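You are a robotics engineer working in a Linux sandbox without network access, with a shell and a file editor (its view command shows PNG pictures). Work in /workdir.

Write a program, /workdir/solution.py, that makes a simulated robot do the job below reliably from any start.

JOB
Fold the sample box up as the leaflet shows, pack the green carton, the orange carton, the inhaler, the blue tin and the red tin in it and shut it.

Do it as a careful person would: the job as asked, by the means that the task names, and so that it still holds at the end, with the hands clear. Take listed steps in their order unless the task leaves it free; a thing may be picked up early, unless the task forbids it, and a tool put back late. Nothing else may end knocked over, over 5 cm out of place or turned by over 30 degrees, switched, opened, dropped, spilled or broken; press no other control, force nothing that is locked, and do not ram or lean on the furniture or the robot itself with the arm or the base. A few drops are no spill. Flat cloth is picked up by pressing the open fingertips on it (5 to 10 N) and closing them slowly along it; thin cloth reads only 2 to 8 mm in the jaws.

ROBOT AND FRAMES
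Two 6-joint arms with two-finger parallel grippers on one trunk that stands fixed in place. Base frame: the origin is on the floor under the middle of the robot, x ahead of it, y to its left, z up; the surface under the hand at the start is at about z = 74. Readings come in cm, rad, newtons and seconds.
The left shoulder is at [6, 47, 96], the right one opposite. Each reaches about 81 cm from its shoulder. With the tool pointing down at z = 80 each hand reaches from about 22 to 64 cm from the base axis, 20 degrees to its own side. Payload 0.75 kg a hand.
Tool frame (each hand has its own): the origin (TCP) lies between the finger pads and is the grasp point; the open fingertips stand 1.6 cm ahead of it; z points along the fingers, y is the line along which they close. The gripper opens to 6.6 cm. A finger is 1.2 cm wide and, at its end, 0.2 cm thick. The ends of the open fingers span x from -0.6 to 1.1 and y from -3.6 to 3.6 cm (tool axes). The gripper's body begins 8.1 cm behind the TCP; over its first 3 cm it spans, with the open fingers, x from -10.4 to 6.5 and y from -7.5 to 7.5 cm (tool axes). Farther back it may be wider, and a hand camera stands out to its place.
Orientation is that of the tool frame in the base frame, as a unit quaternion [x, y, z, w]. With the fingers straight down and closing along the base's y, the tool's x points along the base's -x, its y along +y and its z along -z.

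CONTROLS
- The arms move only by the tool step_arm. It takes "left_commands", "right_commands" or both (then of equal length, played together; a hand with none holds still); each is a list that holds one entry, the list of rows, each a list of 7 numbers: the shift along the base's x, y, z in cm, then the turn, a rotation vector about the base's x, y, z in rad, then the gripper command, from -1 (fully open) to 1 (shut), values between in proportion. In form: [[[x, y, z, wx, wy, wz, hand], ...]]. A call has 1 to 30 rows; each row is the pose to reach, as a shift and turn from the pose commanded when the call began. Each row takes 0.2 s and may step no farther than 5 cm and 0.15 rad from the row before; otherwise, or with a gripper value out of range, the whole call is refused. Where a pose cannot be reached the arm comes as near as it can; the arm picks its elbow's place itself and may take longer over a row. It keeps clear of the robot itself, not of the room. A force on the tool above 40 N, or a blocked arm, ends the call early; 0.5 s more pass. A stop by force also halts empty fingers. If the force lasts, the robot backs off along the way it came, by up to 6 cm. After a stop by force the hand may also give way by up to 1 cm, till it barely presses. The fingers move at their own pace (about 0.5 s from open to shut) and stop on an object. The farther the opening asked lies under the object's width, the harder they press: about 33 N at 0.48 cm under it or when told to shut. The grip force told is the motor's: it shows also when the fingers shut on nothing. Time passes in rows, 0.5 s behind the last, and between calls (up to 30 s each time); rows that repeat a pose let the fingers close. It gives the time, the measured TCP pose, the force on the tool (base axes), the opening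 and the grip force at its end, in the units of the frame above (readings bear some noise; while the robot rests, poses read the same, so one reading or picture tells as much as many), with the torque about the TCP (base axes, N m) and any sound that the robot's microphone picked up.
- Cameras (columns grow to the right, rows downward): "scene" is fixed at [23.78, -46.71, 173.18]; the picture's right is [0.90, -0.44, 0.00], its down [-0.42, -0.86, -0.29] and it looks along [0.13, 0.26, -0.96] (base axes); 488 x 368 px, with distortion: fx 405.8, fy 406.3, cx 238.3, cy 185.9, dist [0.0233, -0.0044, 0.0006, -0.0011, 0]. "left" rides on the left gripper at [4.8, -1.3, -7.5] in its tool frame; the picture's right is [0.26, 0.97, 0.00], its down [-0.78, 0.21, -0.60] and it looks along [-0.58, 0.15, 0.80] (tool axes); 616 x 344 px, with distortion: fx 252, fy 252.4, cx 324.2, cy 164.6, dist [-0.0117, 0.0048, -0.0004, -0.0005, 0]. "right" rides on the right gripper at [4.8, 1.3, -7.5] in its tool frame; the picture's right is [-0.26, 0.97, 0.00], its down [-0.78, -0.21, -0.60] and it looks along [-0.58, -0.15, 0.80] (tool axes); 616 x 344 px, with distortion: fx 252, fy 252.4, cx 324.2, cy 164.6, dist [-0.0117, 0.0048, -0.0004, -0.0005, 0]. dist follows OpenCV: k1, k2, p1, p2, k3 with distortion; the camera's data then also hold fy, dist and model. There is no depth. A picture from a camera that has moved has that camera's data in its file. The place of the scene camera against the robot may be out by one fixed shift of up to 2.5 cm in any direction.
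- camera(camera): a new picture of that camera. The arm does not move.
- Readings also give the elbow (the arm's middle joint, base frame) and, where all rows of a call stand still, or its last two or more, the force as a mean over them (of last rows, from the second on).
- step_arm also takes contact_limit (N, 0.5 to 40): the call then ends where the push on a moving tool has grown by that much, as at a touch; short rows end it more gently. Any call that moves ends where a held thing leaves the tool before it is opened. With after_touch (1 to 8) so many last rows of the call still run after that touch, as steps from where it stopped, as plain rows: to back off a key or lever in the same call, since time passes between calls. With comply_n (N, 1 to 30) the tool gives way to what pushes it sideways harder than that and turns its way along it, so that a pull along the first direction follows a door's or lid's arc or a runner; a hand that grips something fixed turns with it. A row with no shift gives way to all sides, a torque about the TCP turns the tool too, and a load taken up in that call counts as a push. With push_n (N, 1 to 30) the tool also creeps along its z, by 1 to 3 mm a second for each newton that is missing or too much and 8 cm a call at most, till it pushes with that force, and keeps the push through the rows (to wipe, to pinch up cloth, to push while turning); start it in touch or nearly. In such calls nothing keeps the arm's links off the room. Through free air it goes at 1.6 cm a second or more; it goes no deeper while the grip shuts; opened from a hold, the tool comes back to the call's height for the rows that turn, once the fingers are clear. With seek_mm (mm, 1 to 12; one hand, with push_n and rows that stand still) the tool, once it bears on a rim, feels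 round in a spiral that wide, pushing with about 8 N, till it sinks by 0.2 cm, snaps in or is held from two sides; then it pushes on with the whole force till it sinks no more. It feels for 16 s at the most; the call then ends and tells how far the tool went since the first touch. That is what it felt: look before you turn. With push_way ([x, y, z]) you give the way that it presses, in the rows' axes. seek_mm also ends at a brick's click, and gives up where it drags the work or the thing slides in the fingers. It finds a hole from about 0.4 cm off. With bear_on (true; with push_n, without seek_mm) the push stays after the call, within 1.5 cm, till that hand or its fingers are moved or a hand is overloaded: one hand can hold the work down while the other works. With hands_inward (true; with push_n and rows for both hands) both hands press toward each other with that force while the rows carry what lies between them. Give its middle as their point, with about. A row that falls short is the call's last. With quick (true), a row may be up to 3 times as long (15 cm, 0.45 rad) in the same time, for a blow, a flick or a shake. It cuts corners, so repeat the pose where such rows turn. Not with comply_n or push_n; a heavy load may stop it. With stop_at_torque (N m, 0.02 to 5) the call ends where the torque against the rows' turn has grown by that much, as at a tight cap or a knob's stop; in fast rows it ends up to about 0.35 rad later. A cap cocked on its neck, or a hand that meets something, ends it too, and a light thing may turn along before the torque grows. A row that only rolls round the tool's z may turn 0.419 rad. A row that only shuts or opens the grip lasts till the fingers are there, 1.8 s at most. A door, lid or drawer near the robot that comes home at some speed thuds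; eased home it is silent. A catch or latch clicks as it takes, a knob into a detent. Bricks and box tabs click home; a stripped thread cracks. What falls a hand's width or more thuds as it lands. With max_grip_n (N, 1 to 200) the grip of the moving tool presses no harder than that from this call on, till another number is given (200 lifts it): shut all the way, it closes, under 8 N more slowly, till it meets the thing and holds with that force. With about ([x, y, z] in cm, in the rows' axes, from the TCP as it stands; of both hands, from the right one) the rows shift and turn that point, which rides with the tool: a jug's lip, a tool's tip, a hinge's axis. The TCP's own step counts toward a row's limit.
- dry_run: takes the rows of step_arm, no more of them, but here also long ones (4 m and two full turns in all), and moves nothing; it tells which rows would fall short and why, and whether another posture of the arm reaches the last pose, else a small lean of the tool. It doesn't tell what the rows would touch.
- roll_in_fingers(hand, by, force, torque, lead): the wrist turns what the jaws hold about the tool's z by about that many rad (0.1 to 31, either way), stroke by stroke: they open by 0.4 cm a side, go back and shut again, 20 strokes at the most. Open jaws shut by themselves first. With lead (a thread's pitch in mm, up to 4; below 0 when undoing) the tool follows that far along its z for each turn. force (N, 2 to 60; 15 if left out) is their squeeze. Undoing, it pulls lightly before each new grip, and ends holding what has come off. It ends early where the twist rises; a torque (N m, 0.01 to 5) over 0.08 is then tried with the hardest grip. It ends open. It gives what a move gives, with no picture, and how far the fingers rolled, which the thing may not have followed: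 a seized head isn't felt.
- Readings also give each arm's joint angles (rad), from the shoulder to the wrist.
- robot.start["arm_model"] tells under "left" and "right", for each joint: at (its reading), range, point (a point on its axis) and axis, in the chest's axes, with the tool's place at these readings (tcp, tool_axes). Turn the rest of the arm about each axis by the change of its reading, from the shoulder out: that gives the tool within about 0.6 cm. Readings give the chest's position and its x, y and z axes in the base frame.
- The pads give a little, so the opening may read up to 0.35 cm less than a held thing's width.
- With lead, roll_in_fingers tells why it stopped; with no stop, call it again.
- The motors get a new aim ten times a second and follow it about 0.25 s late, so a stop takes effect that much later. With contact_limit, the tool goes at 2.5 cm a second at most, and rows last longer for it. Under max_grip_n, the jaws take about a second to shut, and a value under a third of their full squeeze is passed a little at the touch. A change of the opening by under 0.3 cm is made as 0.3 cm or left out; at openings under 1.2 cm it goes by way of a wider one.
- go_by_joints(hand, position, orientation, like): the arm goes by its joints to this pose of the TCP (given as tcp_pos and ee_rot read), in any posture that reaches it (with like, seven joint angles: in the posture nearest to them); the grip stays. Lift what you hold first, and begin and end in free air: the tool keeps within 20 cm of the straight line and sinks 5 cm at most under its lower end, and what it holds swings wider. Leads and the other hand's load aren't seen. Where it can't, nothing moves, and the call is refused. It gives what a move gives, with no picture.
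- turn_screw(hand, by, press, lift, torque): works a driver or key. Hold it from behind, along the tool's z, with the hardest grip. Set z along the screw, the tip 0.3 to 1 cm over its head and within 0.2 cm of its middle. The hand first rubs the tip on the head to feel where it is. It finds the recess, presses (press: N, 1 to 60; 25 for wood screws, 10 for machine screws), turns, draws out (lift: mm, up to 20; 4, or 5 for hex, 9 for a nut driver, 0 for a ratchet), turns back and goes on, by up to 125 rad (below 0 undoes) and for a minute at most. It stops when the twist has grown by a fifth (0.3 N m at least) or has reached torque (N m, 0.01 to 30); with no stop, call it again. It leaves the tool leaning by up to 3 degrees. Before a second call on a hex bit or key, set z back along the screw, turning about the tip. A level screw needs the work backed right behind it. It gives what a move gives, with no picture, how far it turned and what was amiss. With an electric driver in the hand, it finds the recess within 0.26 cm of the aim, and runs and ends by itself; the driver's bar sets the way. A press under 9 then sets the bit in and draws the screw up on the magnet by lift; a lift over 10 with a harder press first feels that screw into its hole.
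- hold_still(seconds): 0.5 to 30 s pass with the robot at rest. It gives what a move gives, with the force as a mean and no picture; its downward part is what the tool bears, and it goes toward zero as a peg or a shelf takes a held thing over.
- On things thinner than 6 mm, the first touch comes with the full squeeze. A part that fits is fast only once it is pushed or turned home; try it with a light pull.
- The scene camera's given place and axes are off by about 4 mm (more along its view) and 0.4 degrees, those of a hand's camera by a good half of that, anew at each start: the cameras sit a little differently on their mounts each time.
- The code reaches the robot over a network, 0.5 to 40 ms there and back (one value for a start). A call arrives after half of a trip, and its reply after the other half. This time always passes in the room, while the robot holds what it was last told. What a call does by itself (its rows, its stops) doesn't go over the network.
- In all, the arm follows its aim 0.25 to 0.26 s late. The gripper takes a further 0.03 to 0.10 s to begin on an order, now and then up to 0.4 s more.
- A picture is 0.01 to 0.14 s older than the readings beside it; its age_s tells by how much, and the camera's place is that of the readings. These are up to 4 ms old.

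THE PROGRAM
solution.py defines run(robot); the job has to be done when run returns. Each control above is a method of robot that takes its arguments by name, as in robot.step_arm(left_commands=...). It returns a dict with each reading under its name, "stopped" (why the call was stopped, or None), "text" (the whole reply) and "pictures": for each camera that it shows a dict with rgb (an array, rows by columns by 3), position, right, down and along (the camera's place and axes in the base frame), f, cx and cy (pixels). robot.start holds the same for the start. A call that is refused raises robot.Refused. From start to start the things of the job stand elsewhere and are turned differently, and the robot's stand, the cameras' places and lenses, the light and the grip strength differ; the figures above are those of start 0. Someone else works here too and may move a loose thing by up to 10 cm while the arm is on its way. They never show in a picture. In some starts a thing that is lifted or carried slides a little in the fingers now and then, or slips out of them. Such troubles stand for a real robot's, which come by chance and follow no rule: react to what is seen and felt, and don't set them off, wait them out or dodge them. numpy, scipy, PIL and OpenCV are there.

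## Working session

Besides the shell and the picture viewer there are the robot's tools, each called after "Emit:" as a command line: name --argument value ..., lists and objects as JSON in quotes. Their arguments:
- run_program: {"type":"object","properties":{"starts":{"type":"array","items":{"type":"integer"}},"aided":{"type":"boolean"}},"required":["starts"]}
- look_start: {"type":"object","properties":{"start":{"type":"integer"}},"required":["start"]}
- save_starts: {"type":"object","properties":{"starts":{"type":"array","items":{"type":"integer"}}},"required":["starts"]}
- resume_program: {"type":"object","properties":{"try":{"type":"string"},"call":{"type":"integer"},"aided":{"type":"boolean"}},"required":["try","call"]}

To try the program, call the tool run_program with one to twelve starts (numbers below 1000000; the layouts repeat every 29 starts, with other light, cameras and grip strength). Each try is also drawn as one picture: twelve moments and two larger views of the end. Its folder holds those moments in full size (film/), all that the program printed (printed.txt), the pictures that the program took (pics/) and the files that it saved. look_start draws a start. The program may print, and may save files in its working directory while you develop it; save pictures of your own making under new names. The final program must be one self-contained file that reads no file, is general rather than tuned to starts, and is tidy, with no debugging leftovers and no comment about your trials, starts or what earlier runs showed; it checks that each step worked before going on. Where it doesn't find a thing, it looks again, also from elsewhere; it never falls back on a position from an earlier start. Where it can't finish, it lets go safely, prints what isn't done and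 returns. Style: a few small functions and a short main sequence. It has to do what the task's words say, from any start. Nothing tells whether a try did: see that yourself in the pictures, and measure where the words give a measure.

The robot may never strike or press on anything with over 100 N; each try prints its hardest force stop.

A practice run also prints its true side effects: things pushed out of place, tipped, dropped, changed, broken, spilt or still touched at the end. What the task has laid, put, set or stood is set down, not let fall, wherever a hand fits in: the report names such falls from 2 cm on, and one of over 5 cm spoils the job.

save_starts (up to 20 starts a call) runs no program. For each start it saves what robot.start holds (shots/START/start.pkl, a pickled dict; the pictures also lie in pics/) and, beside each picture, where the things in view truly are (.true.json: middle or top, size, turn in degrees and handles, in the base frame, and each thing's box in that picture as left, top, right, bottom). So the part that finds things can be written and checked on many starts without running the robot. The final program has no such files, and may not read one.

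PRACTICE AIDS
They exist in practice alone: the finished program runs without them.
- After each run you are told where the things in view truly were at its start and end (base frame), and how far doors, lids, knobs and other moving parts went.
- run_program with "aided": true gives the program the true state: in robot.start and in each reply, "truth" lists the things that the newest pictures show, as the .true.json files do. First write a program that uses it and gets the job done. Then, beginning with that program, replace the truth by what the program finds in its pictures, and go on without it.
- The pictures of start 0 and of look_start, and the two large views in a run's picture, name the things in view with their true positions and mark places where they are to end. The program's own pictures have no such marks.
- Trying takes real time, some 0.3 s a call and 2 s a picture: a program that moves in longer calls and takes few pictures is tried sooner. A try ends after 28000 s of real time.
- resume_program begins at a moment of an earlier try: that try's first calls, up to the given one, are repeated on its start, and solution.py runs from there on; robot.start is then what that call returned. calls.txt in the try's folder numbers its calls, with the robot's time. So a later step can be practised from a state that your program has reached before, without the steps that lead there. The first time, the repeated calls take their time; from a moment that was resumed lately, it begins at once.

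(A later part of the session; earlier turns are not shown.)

View /tmp/v.png

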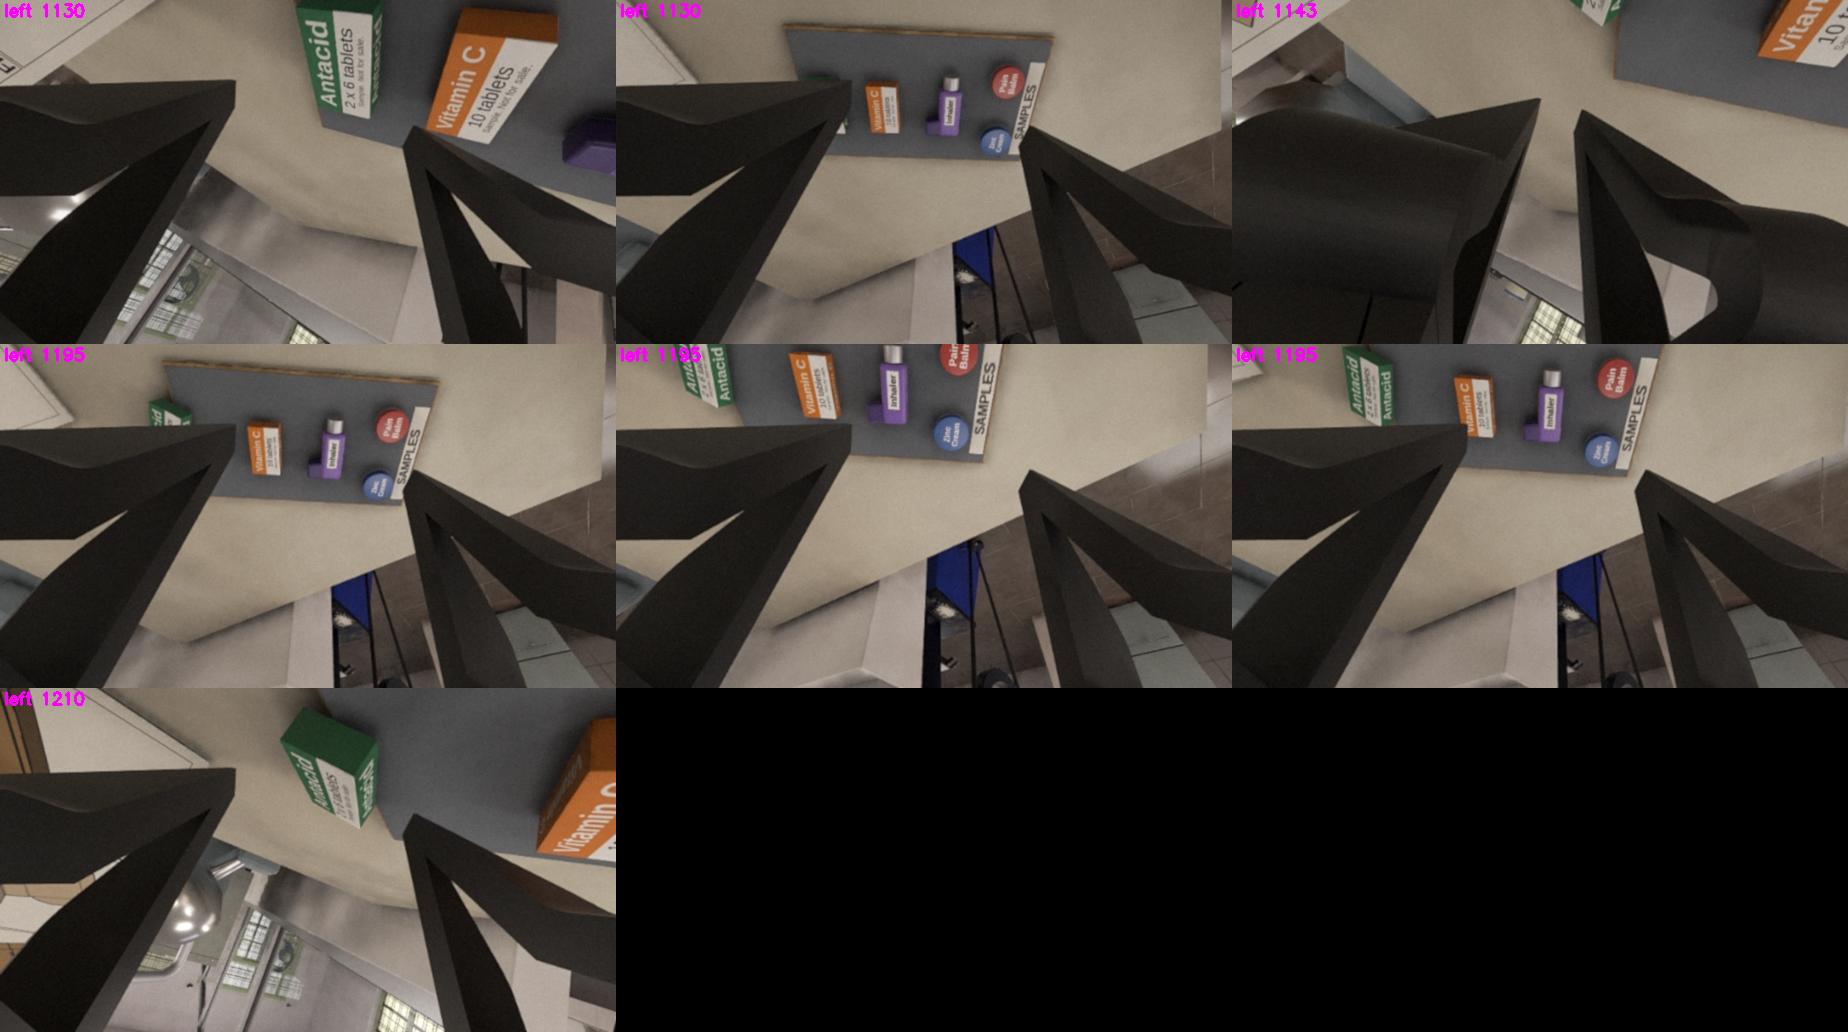

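```bash
cd /workdir; wc -l src/*.py; cat src/p3.py
```

```text
  137 src/p1.py
  115 src/p2.py
  349 src/p3.py
  208 src/p4.py
  239 src/p5.py
  184 src/p6.py
  257 src/p7.py
  154 src/p8.py
   16 src/p9.py
 1659 total
# ---------------------------------------------------------------- pictures

CELL = 0.25     # of the maps that pictures are laid out on


def pixels(pic, q):
    depth = np.maximum(q[..., 2], 1e-3)
    x, y = q[..., 0] / depth, q[..., 1] / depth
    k1, k2, p1, p2 = pic.get('dist', np.zeros(4))[:4]
    r = np.minimum(x * x + y * y, 4)
    d = 1 + k1 * r + k2 * r * r
    return np.stack([pic['f'] * (x * d + 2 * p1 * x * y + p2 * (r + 2 * x * x)) + pic['cx'],
                     pic.get('fy', pic['f']) * (y * d + p1 * (r + 2 * y * y) + 2 * p2 * x * y) + pic['cy']], -1)


def inside(pic, px, margin):
    return ((px > margin) & (px < np.array(pic['rgb'].shape[1::-1]) - 1 - margin)).all(-1)


def grown(mask, size):
    return cv2.dilate(mask.astype(np.uint8), np.ones((size, size))) > 0


class View:
    """A picture, balanced so that the table is grey, and where it shows card (1), table (-1) or neither."""

    def __init__(self, name, pic, belief):
        self.name, self.pic, self.belief = name, pic, belief
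        u, _, v = np.linalg.svd(np.array([pic['right'], pic['down'], pic['along']]).T)
        self.given = pose(u @ v, pic['position'])
        rgb = cv2.GaussianBlur(pic['rgb'].astype(np.float32), (0, 0), 0.8) + 6
        if name not in belief.tint:
            belief.tint[name] = self.table_colour(rgb)
        rgb /= belief.tint[name]
        rgb /= np.percentile(rgb.max(2), 85)
        brown, light = np.log(rgb[..., 0] / rgb[..., 2]), rgb.max(2)
        dark = ((light < 0.5) & (brown < 0.15) | (light < 0.2)).astype(np.uint8)
        self.dark = grown(cv2.morphologyEx(dark, cv2.MORPH_OPEN, np.ones((5, 5))), 7)
        self.card = np.clip(brown / 0.08 - 1.9, np.clip(4 - light / 0.15, -1, 0), 1) * ~grown(dark, 3)
        self.layers = np.dstack([brown, np.log(rgb.mean(2)), self.dark])
        self.brown, self.light, self.green = self.layers[..., 0], light, np.log(rgb[..., 1] / rgb[..., 2]) - brown / 2

    def table_colour(self, rgb):
        """The scene camera sees the table itself; for a hand's camera the colour is told from the blank's."""
        middle, half = ((32, -15, TABLE), 15) if self.name == 'scene' else (self.belief.box()[:3, 3], 8)
        patch = np.vstack([self.map(rgb, middle + Y * y, half) for y in ((-30, 0, 30) if self.name == 'scene' else [0])]).reshape(-1, 3)
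        patch = patch[patch.mean(1) > 0.6 * np.percentile(rgb.mean(2), 90)]
        need(len(patch), 'the table is not to be seen')
        if self.name != 'scene':
            return np.median(patch, 0) / (1.15, 1, 0.835)
        brown = np.log(patch[:, 0] / patch[:, 2])
        return np.median(patch[brown < np.percentile(brown, 15) + 0.12], 0)

    def camera(self, x=None):
        """Where the camera truly was."""
        x, C = self.belief.x if x is None else x, self.given
        if self.name in SIGN:
            sign = SIGN[self.name]
            q = ik(sign, C @ inv(MOUNT[self.name]))
            C = fk(sign, q + x[Belief.JOINTS[self.name]]) @ inv(fk(sign, q)) @ C
        return C @ twist(x[Belief.CAMERA[self.name]])

    def sample(self, layer, points):
        px = np.clip(pixels(self.pic, at(inv(self.camera()), points)), -9, 999).astype(np.float32)
        return cv2.remap(layer.astype(np.float32), px, None, cv2.INTER_LINEAR)

    def map(self, layer, middle, half):
        """A layer of the picture, laid out on the level square about a point."""
        s = np.arange(-half, half + 0.01, CELL)
        return self.sample(layer, np.stack(np.meshgrid(s, s, 0), -1)[:, :, 0] + middle)


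def silhouette(bodies, eye, middle, half):
    """What convex bodies cover of such a map, seen from the eye."""
    mask = np.zeros([int(2 * half / CELL) + 1] * 2, np.uint8)
    for P in bodies:
        P = eye + (P - eye) * (eye[2] - middle[2]) / np.maximum(eye[2] - P[:, 2:], 2)
        cv2.fillConvexPoly(mask, cv2.convexHull((((P - middle)[:, :2] + half) / CELL * 8).astype(np.int32)), 1, shift=3)
    return mask.astype(np.float32)


def seek(views, layers, paint, T, half, span, turns):
    """Slide and turn a template from T till it covers the most evidence. Gives the pose and that area."""
    middle, best = T[:3, 3], (T, -np.inf)
    maps = [(view.map(layer, middle, half + span), view.camera()[:3, 3]) for view, layer in zip(views, layers)]
    for yaw in turns:
        turned, score = T @ lying(0, 0, yaw, 0), 0
        for evidence, eye in maps:
            template = paint(lambda *bodies: silhouette([at(turned, P) for P in bodies], eye, middle, half))
            score = score + cv2.matchTemplate(evidence, template, cv2.TM_CCORR)
        _, top, _, cell = cv2.minMaxLoc(score * CELL ** 2)
        if top > best[1]:
            best = shift(*np.array(cell) * CELL - span, 0) @ turned, top
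    return best


def match(layers, px, n, kind, width, reach):
    """Search along each normal. Gives the offset, whether an edge was found, and whether the place is in view."""
    s = np.arange(-reach - 4, reach + 4.01, 0.5)
    profile = 0
    for o in (-1.5, 0, 1.5):
        m = (px[:, None] + (n[:, None] * s[:, None] + n[:, None, ::-1] * (-o, o)) * width[:, None, None]).astype(np.float32)
        profile = profile + cv2.remap(layers, m, None, cv2.INTER_LINEAR, borderValue=(0, 0, 9)) / 3

    def tap(channel, *offsets):
        return np.array([profile[:, 8 + k:len(s) - 8 + k, channel] for k in offsets])
    flanks = tap(1, -7, 7)
    e = np.choose(kind[:, None], [(tap(0, -3, -2) - tap(0, 2, 3)).mean(0) / 0.1, np.abs(tap(1, -2) - tap(1, 2))[0] / 0.06,
                                  ((flanks.min(0) + flanks.mean(0)) / 2 - tap(1, 0)[0]) / 0.035])
    hidden, s = tap(2, -3, 0, 3).sum(0) > 0.01, s[8:-8]
    peak = (e >= np.roll(e, 1, 1)) & (e > np.roll(e, -1, 1)) & (e > 1) & ~hidden
    score = peak * np.minimum(e, 3) * np.exp(-0.85 * (s / reach) ** 2)
    j, r = score[:, 1:-1].argmax(1) + 1, np.arange(len(px))
    a, b, c = e[r, j - 1], e[r, j], e[r, j + 1]
    seen = ~hidden[:, len(s) // 2]
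    return (s[j] + 0.25 * np.clip((a - c) / np.minimum(a - 2 * b + c, -1e-6), -1, 1)) * width, (score[r, j] > 0) & seen, seen


# ---------------------------------------------------------------- what is known: calibration, box pose, crease angles

class Belief:
    """A Kalman filter over joint offsets, camera mounts, the box's pose and its crease angles."""
    JOINTS = {'right': slice(0, 6), 'left': slice(12, 18)}
    CAMERA = {'right': slice(6, 12), 'left': slice(18, 24), 'scene': slice(24, 30)}
    BOX, ANGLES = slice(30, 33), slice(33, 33 + len(NAMES))

    def __init__(self):
        self.forget()

    def forget(self):
        arm = np.r_[np.array([1, 0.6, 0.6, 2, 1.5, 2.5]) * DEG, [0.3 * DEG] * 3, [0.3] * 3]
        sd = np.r_[arm, arm, [0.5 * DEG] * 3, [1.5] * 3, np.full(3 + len(NAMES), 1e-4)]
        self.x, self.P, self.tint = np.zeros(len(sd)), np.diag(sd ** 2), {}

    def reset(self, index, value, sd):
        self.P[index, :] = self.P[:, index] = 0
        self.x[index], self.P[index, index] = value, sd ** 2

    def place(self, B, sd):
        for k, (value, s) in enumerate(((B[0, 3], sd), (B[1, 3], sd), (heading(B) * DEG, sd / 20))):
            self.reset(self.BOX.start + k, value, s)

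    def expect(self, name, degrees, sd):
        self.reset(self.ANGLES.start + NAMES.index(name), degrees * DEG, sd * DEG)

    def angle(self, name):
        return self.x[self.ANGLES][NAMES.index(name)] / DEG

    def box(self, x=None):
        b = (self.x if x is None else x)[self.BOX]
        return lying(b[0], b[1], b[2] / DEG)

    def frames(self, angles={}):
        return panel_frames([angles.get(name, self.angle(name)) * DEG for name in NAMES])

    def bodies(self, angles={}):
        return [at(T, slab) for T, slab in zip(self.frames(angles), EDGES.slabs)]

    def fit(self, views, reaches, start=None):
        """Fit the card's edges to pictures. Gives, for each edge point in view, its panel and whether it was met."""
        size = len(self.x)
        play = np.concatenate([np.repeat([0.08 * DEG, 0.04] if v.name in SIGN else [0.01 * DEG, 0.01], 3) for v in views])
        W = np.diag(np.r_[np.zeros(size), play ** -2.])
        W[:size, :size] = inv(self.P)
        x0 = np.r_[self.x, 0 * play]
        x, A = x0.copy(), np.zeros((len(views), 6, len(x0)))
        if start is not None:
            x[self.BOX] = *start[:2, 3], heading(start) * DEG

        def eye(i, x):
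            return inv(self.box(x)) @ views[i].camera(x) @ twist(x[size + 6 * i:][:6])
        for i, view in enumerate(views):
            back = inv(eye(i, x))
            for k in np.r_[self.JOINTS.get(view.name, []), self.CAMERA[view.name], self.BOX, size + 6 * i + np.arange(6)]:
                D = back @ eye(i, x + 1e-5 * (np.arange(len(x)) == k))
                A[i, :, int(k)] = np.array([D[2, 1], D[0, 2], D[1, 0], *D[:3, 3]]) / 1e-5
        for reach in reaches:
            rows = []
            for i, view in enumerate(views):
                px, n, kind, width, by_camera, by_angle, panel = EDGES.visible(view.pic, eye(i, x), x[self.ANGLES])
                J = by_camera @ A[i]
                J[:, self.ANGLES] = by_angle
                if len(px):
                    rows.append((J, kind, width, panel, *match(view.layers, px, n, kind, width, reach)))
            need(rows, 'the box is out of sight')
            J, kind, width, panel, offset, found, seen = map(np.concatenate, zip(*rows))
            dx = np.zeros(len(x))
            for k in range(5):
                sd = max(0.7, reach / (2 + k)) * np.sqrt(width)
                w = (found & ((kind == OUTLINE) | (reach <= 10))) / (1 + ((offset - J @ dx) / sd) ** 2) ** 2 / (4 * sd ** 2)
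                H = J.T @ (J * w[:, None]) + W
                dx = np.linalg.solve(H, J.T @ (w * offset) - W @ (x - x0))
            x += dx
        P = inv(H)[:size, :size]
        self.x, self.P = x[:size], (P + P.T) / 2
        return panel[seen], (found & (np.abs(offset - J @ dx) < 1.5 * np.sqrt(width)))[seen]

    def refit(self, views, guesses, fixed, turns):
        """Search for the box and for the guessed angles, then fit. Gives the share of the edges met and the panels missed."""
        for name in NAMES[1:]:
            if name in guesses or abs(self.angle(name)) > 1:
                self.expect(name, guesses.get(name, self.angle(name)), 0.5 if name in fixed else 3)
        for span, turns in ((12, turns), (1, range(-2, 3))):
            self.place(find_blank(views, self, self.box(), span, turns)[0], 0.4)
            for name, guess in guesses.items():
                self.expect(name, find_angle(views, self, name, guess), 6)
        panel, met = self.fit(views, (7, 5, 4, 3, 3))
        seen, hit = (np.bincount(panel, w, len(NAMES)) for w in (None, met))
        return met.mean(), [name for name, n, k in zip(NAMES, seen, hit) if k < 0.35 * n - 2 and name not in ('base', *fixed)]

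    def update(self, views, guesses, fixed, least):
        """Fit new pictures, searching anew for what is missed. Nothing is kept unless the `least` share of the edges is met."""
        results, turns = [(least, self.x, self.P)], range(-24, 25, 4)
        for _ in range(3):
            self.x, self.P = results[0][1].copy(), results[0][2].copy()
            share, missed = self.refit(views, guesses, fixed, turns)
            results.append((share - 0.01 * len(results), self.x, self.P))
            if share < 0.5 and len(turns) < 20:
                turns = range(-90, 91, 4)
            elif set(missed) <= set(guesses):
                break
            guesses = {**{name: self.angle(name) for name in missed}, **guesses}
        self.share, self.x, self.P = max(results, key=lambda result: result[0])
        return self.share > least


# ---------------------------------------------------------------- finding things

DRAWINGS = np.array([(22.2, -15, 2, 4.5), (22.2, -5, 1.7, 4.5), (22.2, 5.2, 1.8, 4.4), (21.4, 15.3, 2.1, 4.6),
                     (13.6, -15.1, 3.6, 3.8), (13.1, -5.4, 3.4, 2.6), (13.3, 4.9, 2.7, 2.6), (13.8, 15.1, 2.3, 4.5),
                     (4.9, 10.1, 3.7, 4), (4.5, -10, 4, 3.2)])       # on the leaflet: up, left, half height, half width


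def block(x, y, z):
    return np.array(list(product(x, y, z)), float)


def disc(radius, z):
    return np.array([(*polar(angle, radius), height) for angle in range(0, 360, 20) for height in z])


BOARD = block((-8, 8), (-14, 14), (-0.9, 0))


def find_blank(views, belief, B, span, turns):
    """The pose of the box near B, by its silhouette, and the area of card that this covers."""
    bodies = belief.bodies()
    return seek(views, [v.card for v in views], lambda draw: draw(*bodies), B, 36, span, turns)


def find_angle(views, belief, name, guess):
    """The angle of a crease, by the box's silhouette."""
    B, angles = belief.box(), np.arange(-30, 109, 3.)
    middle = at(B, (0, -6, 0))
    maps = [(view.map(view.card, middle, 36), view.camera()[:3, 3]) for view in views]
    score = -0.002 * (angles - guess) ** 2
    for k, angle in enumerate(angles):
        bodies = [at(B, P) for P in belief.bodies({name: angle})]
        score[k] += sum(np.vdot(card, silhouette(bodies, eye, middle, 36)) for card, eye in maps) * CELL ** 2
        score[k] -= 20 * sum(max(0, TABLE - 0.3 - P[:, 2].min()) for P in bodies)
    return angles[score.argmax()]


def find_leaflet(views):
    """The frame on the table under the middle of the leaflet's lower edge, x toward its back; None if unseen."""
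    layers = [np.where(view.dark, 0, 1 + np.clip(view.brown, -0.1, 0.2)) for view in views]

    def rate(frames, flat):
        points, score = at(frames, np.c_[flat[:, 0] * 0.5, flat[:, 1], 0.8 + flat[:, 0] * 0.866]), 0
        for view, layer in zip(views, layers):
            value = view.sample(layer, points).reshape(len(frames), len(DRAWINGS), 2, -1)
            contrast = (value[:, :, 0] - value[:, :, 1]).mean(2) - value.std(3).mean(2)
            score = score + (np.maximum(contrast, 0) * (value.min((2, 3)) > 0.8)).sum(1)
        return score

    def best(frames, directions):
        ring = np.array([polar(a, r) for r in (0.6, 1.35) for a in directions])
        flat = (DRAWINGS[:, None, :2] + DRAWINGS[:, None, 2:] * ring).reshape(-1, 2)
        score = batched(lambda some: rate(some, flat), frames)
        return frames[score.argmax()], score.max()
    T, _ = best(lying(*lattice(np.arange(41, 72, 1.2), np.arange(-50, 5, 1.6), np.arange(-33, 34, 3))), (45, 135, 225, 315))
    for step in (0.4, 0.15):
        s = np.arange(-4, 5) * step
        T, score = best(T @ lying(*lattice(s, s, 2.5 * s), 0), range(0, 360, 30))
    return T, score


def find_board(views):
    """The pose of the top of the blue-grey board that the samples lie on."""
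    def paint(draw):
        return 2 * draw(BOARD) - grown(draw(BOARD), 13)
    layers = [np.clip(-v.brown / 0.05 - 2.4, -1, 1) * np.clip(v.light / 0.1 - 3, 0, 1) * (v.brown < 0.45) * (v.green > -0.08)
              * ((v.light < 0.8) | (v.brown > -0.06)) for v in views]
    T = lying(47, 15, 0, TABLE + 0.9)
    for span, turns in ((22, range(0, 180, 6)), (2, range(-5, 6))):
        T, area = seek(views, layers, paint, T, 19, span, turns)
    return T, area


def find_edge(views):
    """How far ahead the table begins."""
    light = np.max([view.map(view.light, (30, -15, TABLE), 20) for view in views if view.name == 'scene'], 0)
    return 10 + CELL * np.argmax(np.percentile(light, 60, axis=0) > 0.6)


class Sample:
    """A thing to pack: its hue, its parts and white label, where and how wide it is gripped, and its place in the box."""

    def __init__(self, name, hue, parts, label, grip, width, slot):
        self.name, self.hue, self.parts, self.label = name, np.array(hue), parts, label
        self.grip, self.width, self.slot, self.round = grip, width, slot, not label
        self.points = np.vstack(parts + label)

    def layers(self, view, T):
        """Where a picture shows this thing's colour (lettering filled in) or another, where white, and its colour alone."""
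        along, across = np.tensordot([self.hue, self.hue[::-1] * (-1, 1)], [view.brown + 0.15, view.green], 1) / norm(self.hue)
        colour = np.clip(np.minimum(along / norm(self.hue) - 0.3, 0.04 + 0.2 * along - np.abs(across)) / 0.1, 0, 1) * (view.light > 0.15)
        letter = 2 * int(0.5 * view.pic['f'] / norm(view.given[:3, 3] - T[:3, 3]) + 0.5) + 1
        colour = cv2.morphologyEx(colour, cv2.MORPH_CLOSE, cv2.getStructuringElement(cv2.MORPH_ELLIPSE, (letter, letter)))
        white = np.clip(view.light / 0.1 - 8, -1, 1) * (np.hypot(view.brown + 0.12, view.green) < 0.25)
        return np.dstack([colour - 0.3 * (1 - colour), white - colour, colour])

    def paint(self, draw):
        body, label = draw(*self.parts), draw(*self.label)
        return np.dstack([np.maximum(body - label, 0), 0.3 * label, body - grown(body, 9)])

    def find(self, view, T, span, room, trust):
        """Its pose within `span` of T, and how well it shows there (about 1 at best). T itself counts `trust` times as much."""
        def search(T, span, turns):
            T = lying(*T[:2, 3], heading(T), room.floor(T[:3, 3]))
            return seek([view], layers, self.paint, T, 8, span, [0] if self.round else turns)
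        layers, fine = [self.layers(view, T)], range(-12, 13, 2)
        stayed, moved = search(T, 1.5, fine), search(search(T, span, range(0, 360, 15))[0], 1.5, fine)
        T, area = stayed if trust * stayed[1] > moved[1] else moved
        whole = inside(view.pic, pixels(view.pic, at(inv(view.camera()) @ T, self.points)), 3).all()
        return T, area / np.prod(np.ptp(self.points, axis=0)[:2]) * (whole and room.before_leaflet(T[:3, 3]) > 0)


SAMPLES = (
    Sample('green carton', (-0.15, 0.38), [block((-3.1, 3.1), (-1.8, 1.8), (0, 1.8))], [block((-3.1, 3.1), (-1.7, 0.2), [1.8])],
           (0, 0), 3.6, (4.7, 1.5)),
    Sample('orange carton', (1.6, 0.1), [block((-2.8, 2.8), (-1.6, 1.6), (0, 1.8))], [block((-2.8, 2.8), (-1.5, 0.1), [1.8])],
           (0, 0), 3.2, (0.2, 1.5)),
    Sample('inhaler', (-0.28, -0.42), [block((-3.55, 2), (-2, 0.4), (0, 1.9)), block((-3.55, -1.7), (0, 2), (0.2, 1.7))],
           [block((-1.3, 1.7), (-1.4, -0.2), [1.9]), block((2.1, 3.55), (-1.5, -0.1), [1.3])], (0, -0.8), 2.4, (-4.6, 1.3)),
    Sample('blue tin', (-0.75, -0.08), [disc(1.9, (0, 1.8))], [], (0, 0), 3.8, (2.6, -4)),
    Sample('red tin', (0.9, -0.38), [disc(1.7, (0, 1.8))], [], (0, 0), 3.4, (-2.4, -4.3)))
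```

```bash
cd /workdir; cat src/p8.py src/p9.py
```

```text
# ---------------------------------------------------------------- packing

LEANS = np.arange(-40, 41, 10)
FINGERS = np.array([(0.2 + x * (0.65 + 0.42 * back), y * (0.2 + 0.47 * back), 1.6 - back)
                    for back in np.arange(0, 9.1, 0.5) for x in SIDES for y in SIDES])


def gripping(sample, spin, lean, tilt=0):
    """The tool pose, in a sample's frame, with the open fingers astride it and touching what it lies on."""
    R = rot(X * tilt * DEG) @ rot(Y * lean * DEG)
    tip = (-lean / 50, 0, 0.75 * np.sin(abs(lean) * DEG) + OPEN / 2 * np.sin(abs(tilt) * DEG))
    return lying(*sample.grip, spin, 0) @ pose(R, tip) @ tool(-Z, Y, 0)


def in_slot(sample, yaw):
    return lying(*sample.slot, yaw, CARD + 0.55)


def outside(P):
    """How far points (box frame) lie outside the walls."""
    return np.maximum(np.abs(P[..., 0]) - 9.15, np.abs(P[..., 1]) - 6.7)


def box_gap(T, width):
    """The room that the hand has, at poses in the box frame, from the walls and the raised lid."""
    P = at(T, np.r_[FINGERS + np.sign(FINGERS) * Y * width / 2, HULL[2:]])
    ring = outside(P)
    walls = np.maximum(ring * np.sign(ring[..., :4].mean(-1, keepdims=True)) - 0.2, P[..., 2] - 5.2)
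    lid = np.max([P[..., 1] + 6.7 + 0.35 * P[..., 2], np.abs(P[..., 0]) - 10, P[..., 2] - 20], 0)
    return np.minimum(walls, lid).min(-1)


def slot_stance(sample):
    """The ways of setting a sample down in its place that keep the hand off the walls."""
    yaws = range(0, 360, 30) if sample.round else (90, -90)
    stance = Stance('left', lambda spin, lean, yaw: [in_slot(sample, yaw) @ gripping(sample, spin, lean)],
                    [0] if sample.round else (0, 180), LEANS[1:-1], yaws, slack=0.9)
    stance.keep(box_gap(stance.poses[:, 0], sample.width + 0.3) > -0.45)
    return stance


SLOTS = {sample.name: slot_stance(sample) for sample in SAMPLES}


def plan_packing(job, sample, T):
    """The grip on a sample that lies at T, and the pose (box frame) in which the hand sets it down."""
    def worth(spare):
        return np.minimum(spare, 1.5) + 3 * np.minimum(spare, 0)
    room, B, slot = job.room, job.box(), SLOTS[sample.name]
    ways = ([0], LEANS, range(0, 360, 20), [0]) if sample.round else ((0, 180), LEANS, range(-20, 21, 10), range(-18, 19, 9))
    spin, lean, skew, tilt = lattice(*ways)
    picks = np.array([T @ gripping(sample, *args) for args in zip(spin + skew, lean, tilt)])
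    raised = shift(0, 0, 1.5) @ picks
    pick = np.minimum(room.for_hand(-1, raised[:, None]), box_gap(inv(B) @ raised, sample.width + 1.5)) + 0.7
    if T[2, 3] < room.board[2, 3] - 0.3:
        pick = np.minimum(pick, (np.abs(at(inv(room.board) @ picks, HULL[:2])[..., :2]) - (8, 14)).max(-1).min(-1) - 0.7)
    pick = job.varied(worth(pick)) - 0.015 * np.abs(lean) - 0.006 * tilt ** 2 - 0.05 * np.abs(skew) * (not sample.round)
    place = worth(slot.room(room, B)) + np.minimum(box_gap(slot.poses[:, 0], sample.width + 0.3), 0.5)
    end_spin, end_lean, _ = np.transpose(slot.choices)
    roll = np.abs(ik(-1, picks)[:, None, 5] - ik(-1, B @ slot.poses[:, 0])[:, 5])
    score = pick[:, None] + place - 0.003 * (lean[:, None] - end_lean) ** 2 - 99 * (spin[:, None] != end_spin) - 0.1 * roll
    i, j = np.unravel_index(score.argmax(), score.shape)
    job.debug = (lean[i], skew[i], tilt[i], end_lean[j], round(pick[i], 1), round(place[j], 1), round(roll[i, j], 1))
    return inv(T) @ picks[i], slot.poses[j, 0]


def searches(job, T):
    """The latest views, and then the left hand's and the scene's from above T and from other places over the table."""
    yield from sorted(job.views, key=lambda view: view.name != 'left')
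    for p in (T[:2, 3], *at(job.room.board, (Y * 8, Y * -8))[:, :2], job.box()[:2, 3], (50, 0), (32, 25)):
        job.overlook(job.left, at(inv(job.box()), (*p, TABLE)), 22, (3, 0, 7))
        job.views = [job.view('left'), job.view('scene')]
        yield from job.views


def locate(job, sample):
    """Find a sample, first near where it was last seen."""
    last, trust = job.seen.get(sample.name, job.room.board), 1.25 if packed(job, sample) else 1
    for k, view in enumerate(searches(job, last)):
        T, quality = sample.find(view, last if k < 5 else lying(45, 5, 0), 15 if k < 5 else 35, job.room, trust)
        if quality > 0.2:
            job.seen[sample.name] = T
            return T
    raise Failed(f'the {sample.name} is not to be seen')


def approach(job, sample):
    """Bring the open hand over a sample till its camera finds it where it was expected."""
    arm, T = job.left, locate(job, sample)
    for _ in range(5):
        grip, place = plan_packing(job, sample, T)
        arm.travel(T @ grip @ shift(0, 0, -6), OPEN)
        job.views, last = [job.view('left'), job.view('scene')], T
        T = locate(job, sample)
        T = T @ lying(0, 0, (heading(last) - heading(T)) * sample.round, 0)
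        if np.abs(at(T, sample.points) - at(last, sample.points)).max() < 1.5:
            return T @ grip, place
    raise Failed(f'the {sample.name} cannot be made out')


def haul(job, T, held):
    """The way to T with these points held in the hand: low over the other samples, and just high enough over the box's walls."""
    way = job.left.route(T, 4.4)[:-1]
    way = way[:1] * 3 + [between(A, B, f) for A, B in zip(way, way[1:]) for f in fractions(4)]
    rise = [np.interp(outside(at(inv(job.box()) @ P, held)).min(), (2, 8), (7, 4.8)) - at(P, np.r_[held, HULL])[:, 2].min() for P in way]
    return [shift(0, 0, max(0, TABLE + up)) @ P for P, up in zip(way, rise)]


def packed(job, sample):
    """Whether it was seen in the box, clear of where the lid's wings and flap come down."""
    P = at(inv(job.box()) @ job.seen.get(sample.name, job.room.board), sample.points)
    return np.abs(P[:, 0]).max() < 8.5 and -7.5 < P[:, 1].min() and P[:, 1].max() < 5.7


def take(arm, sample, T):
    """Feel for what the sample lies on, lift the fingertips a little, and grip."""
    arm.move((T @ shift(0, 0, -2.8), min(OPEN, sample.width + 3)), free=True)
    arm.settle()
    arm.land(T)
    arm.move(shift(0, 0, arm.pose()[2, 3] - T[2, 3] + 0.4 - 2.3 * abs(T[2, 1])) @ T, free=True)
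    arm.move(0, max_grip_n=20, rest=3)
    need(abs(arm.opening() - sample.width) < 0.7)


def pack(job, sample):
    def act():
        arm, (pick, place) = job.left, approach(job, sample)
        take(arm, sample, pick)
        T, S = job.box() @ place, job.seen[sample.name]
        arm.move(*haul(job, T, at(inv(arm.pose()) @ S, sample.points)), free=True, holding=True)
        need(abs(arm.opening() - sample.width) < 0.7)
        arm.settle()
        arm.move(T, speed=6, holding=True)
        job.seen[sample.name] = T @ inv(pick) @ S
        arm.move(sample.width + 0.6, max_grip_n=200, rest=2)
        arm.move(T @ shift(0, 0, -3), shift(0, 0, 5) @ T @ shift(0, 0, -3), free=True)
        job.overlook(arm, (0, 0, 0), 17)
        job.look()
        locate(job, sample)
    job.attempts(5, f'the {sample.name} is not in the box', lambda: packed(job, sample), act)


def pack_all(job):
    job.make_room(*SLOTS.values(), later=(LOWER, TUCK))
    job.park(job.right)
    job.room.load = 0
    for _ in range(2):
        for sample in SAMPLES:
            pack(job, sample)
        for sample in SAMPLES:
            locate(job, sample)
    need(all(packed(job, sample) for sample in SAMPLES), 'not all of the samples lie in the box')


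# ---------------------------------------------------------------- the job

STEPS = (('find the things', survey), ('fold the walls', fold_walls), ('lock the front wall', lock_front),
         ('crease the lid', crease_lid), ('raise the lid', raise_lid), ('pack the samples', pack_all),
         ('shut the lid', shut_lid))


def run(robot):
    job = Job(robot)
    for k, (_, step) in enumerate(STEPS):
        try:
            step(job)
        except (Failed, robot.Refused) as error:
            job.release()
            print(f'Stopped, as {error}. Not done: ' + ', '.join(name for name, _ in STEPS[k:]))
            return
```

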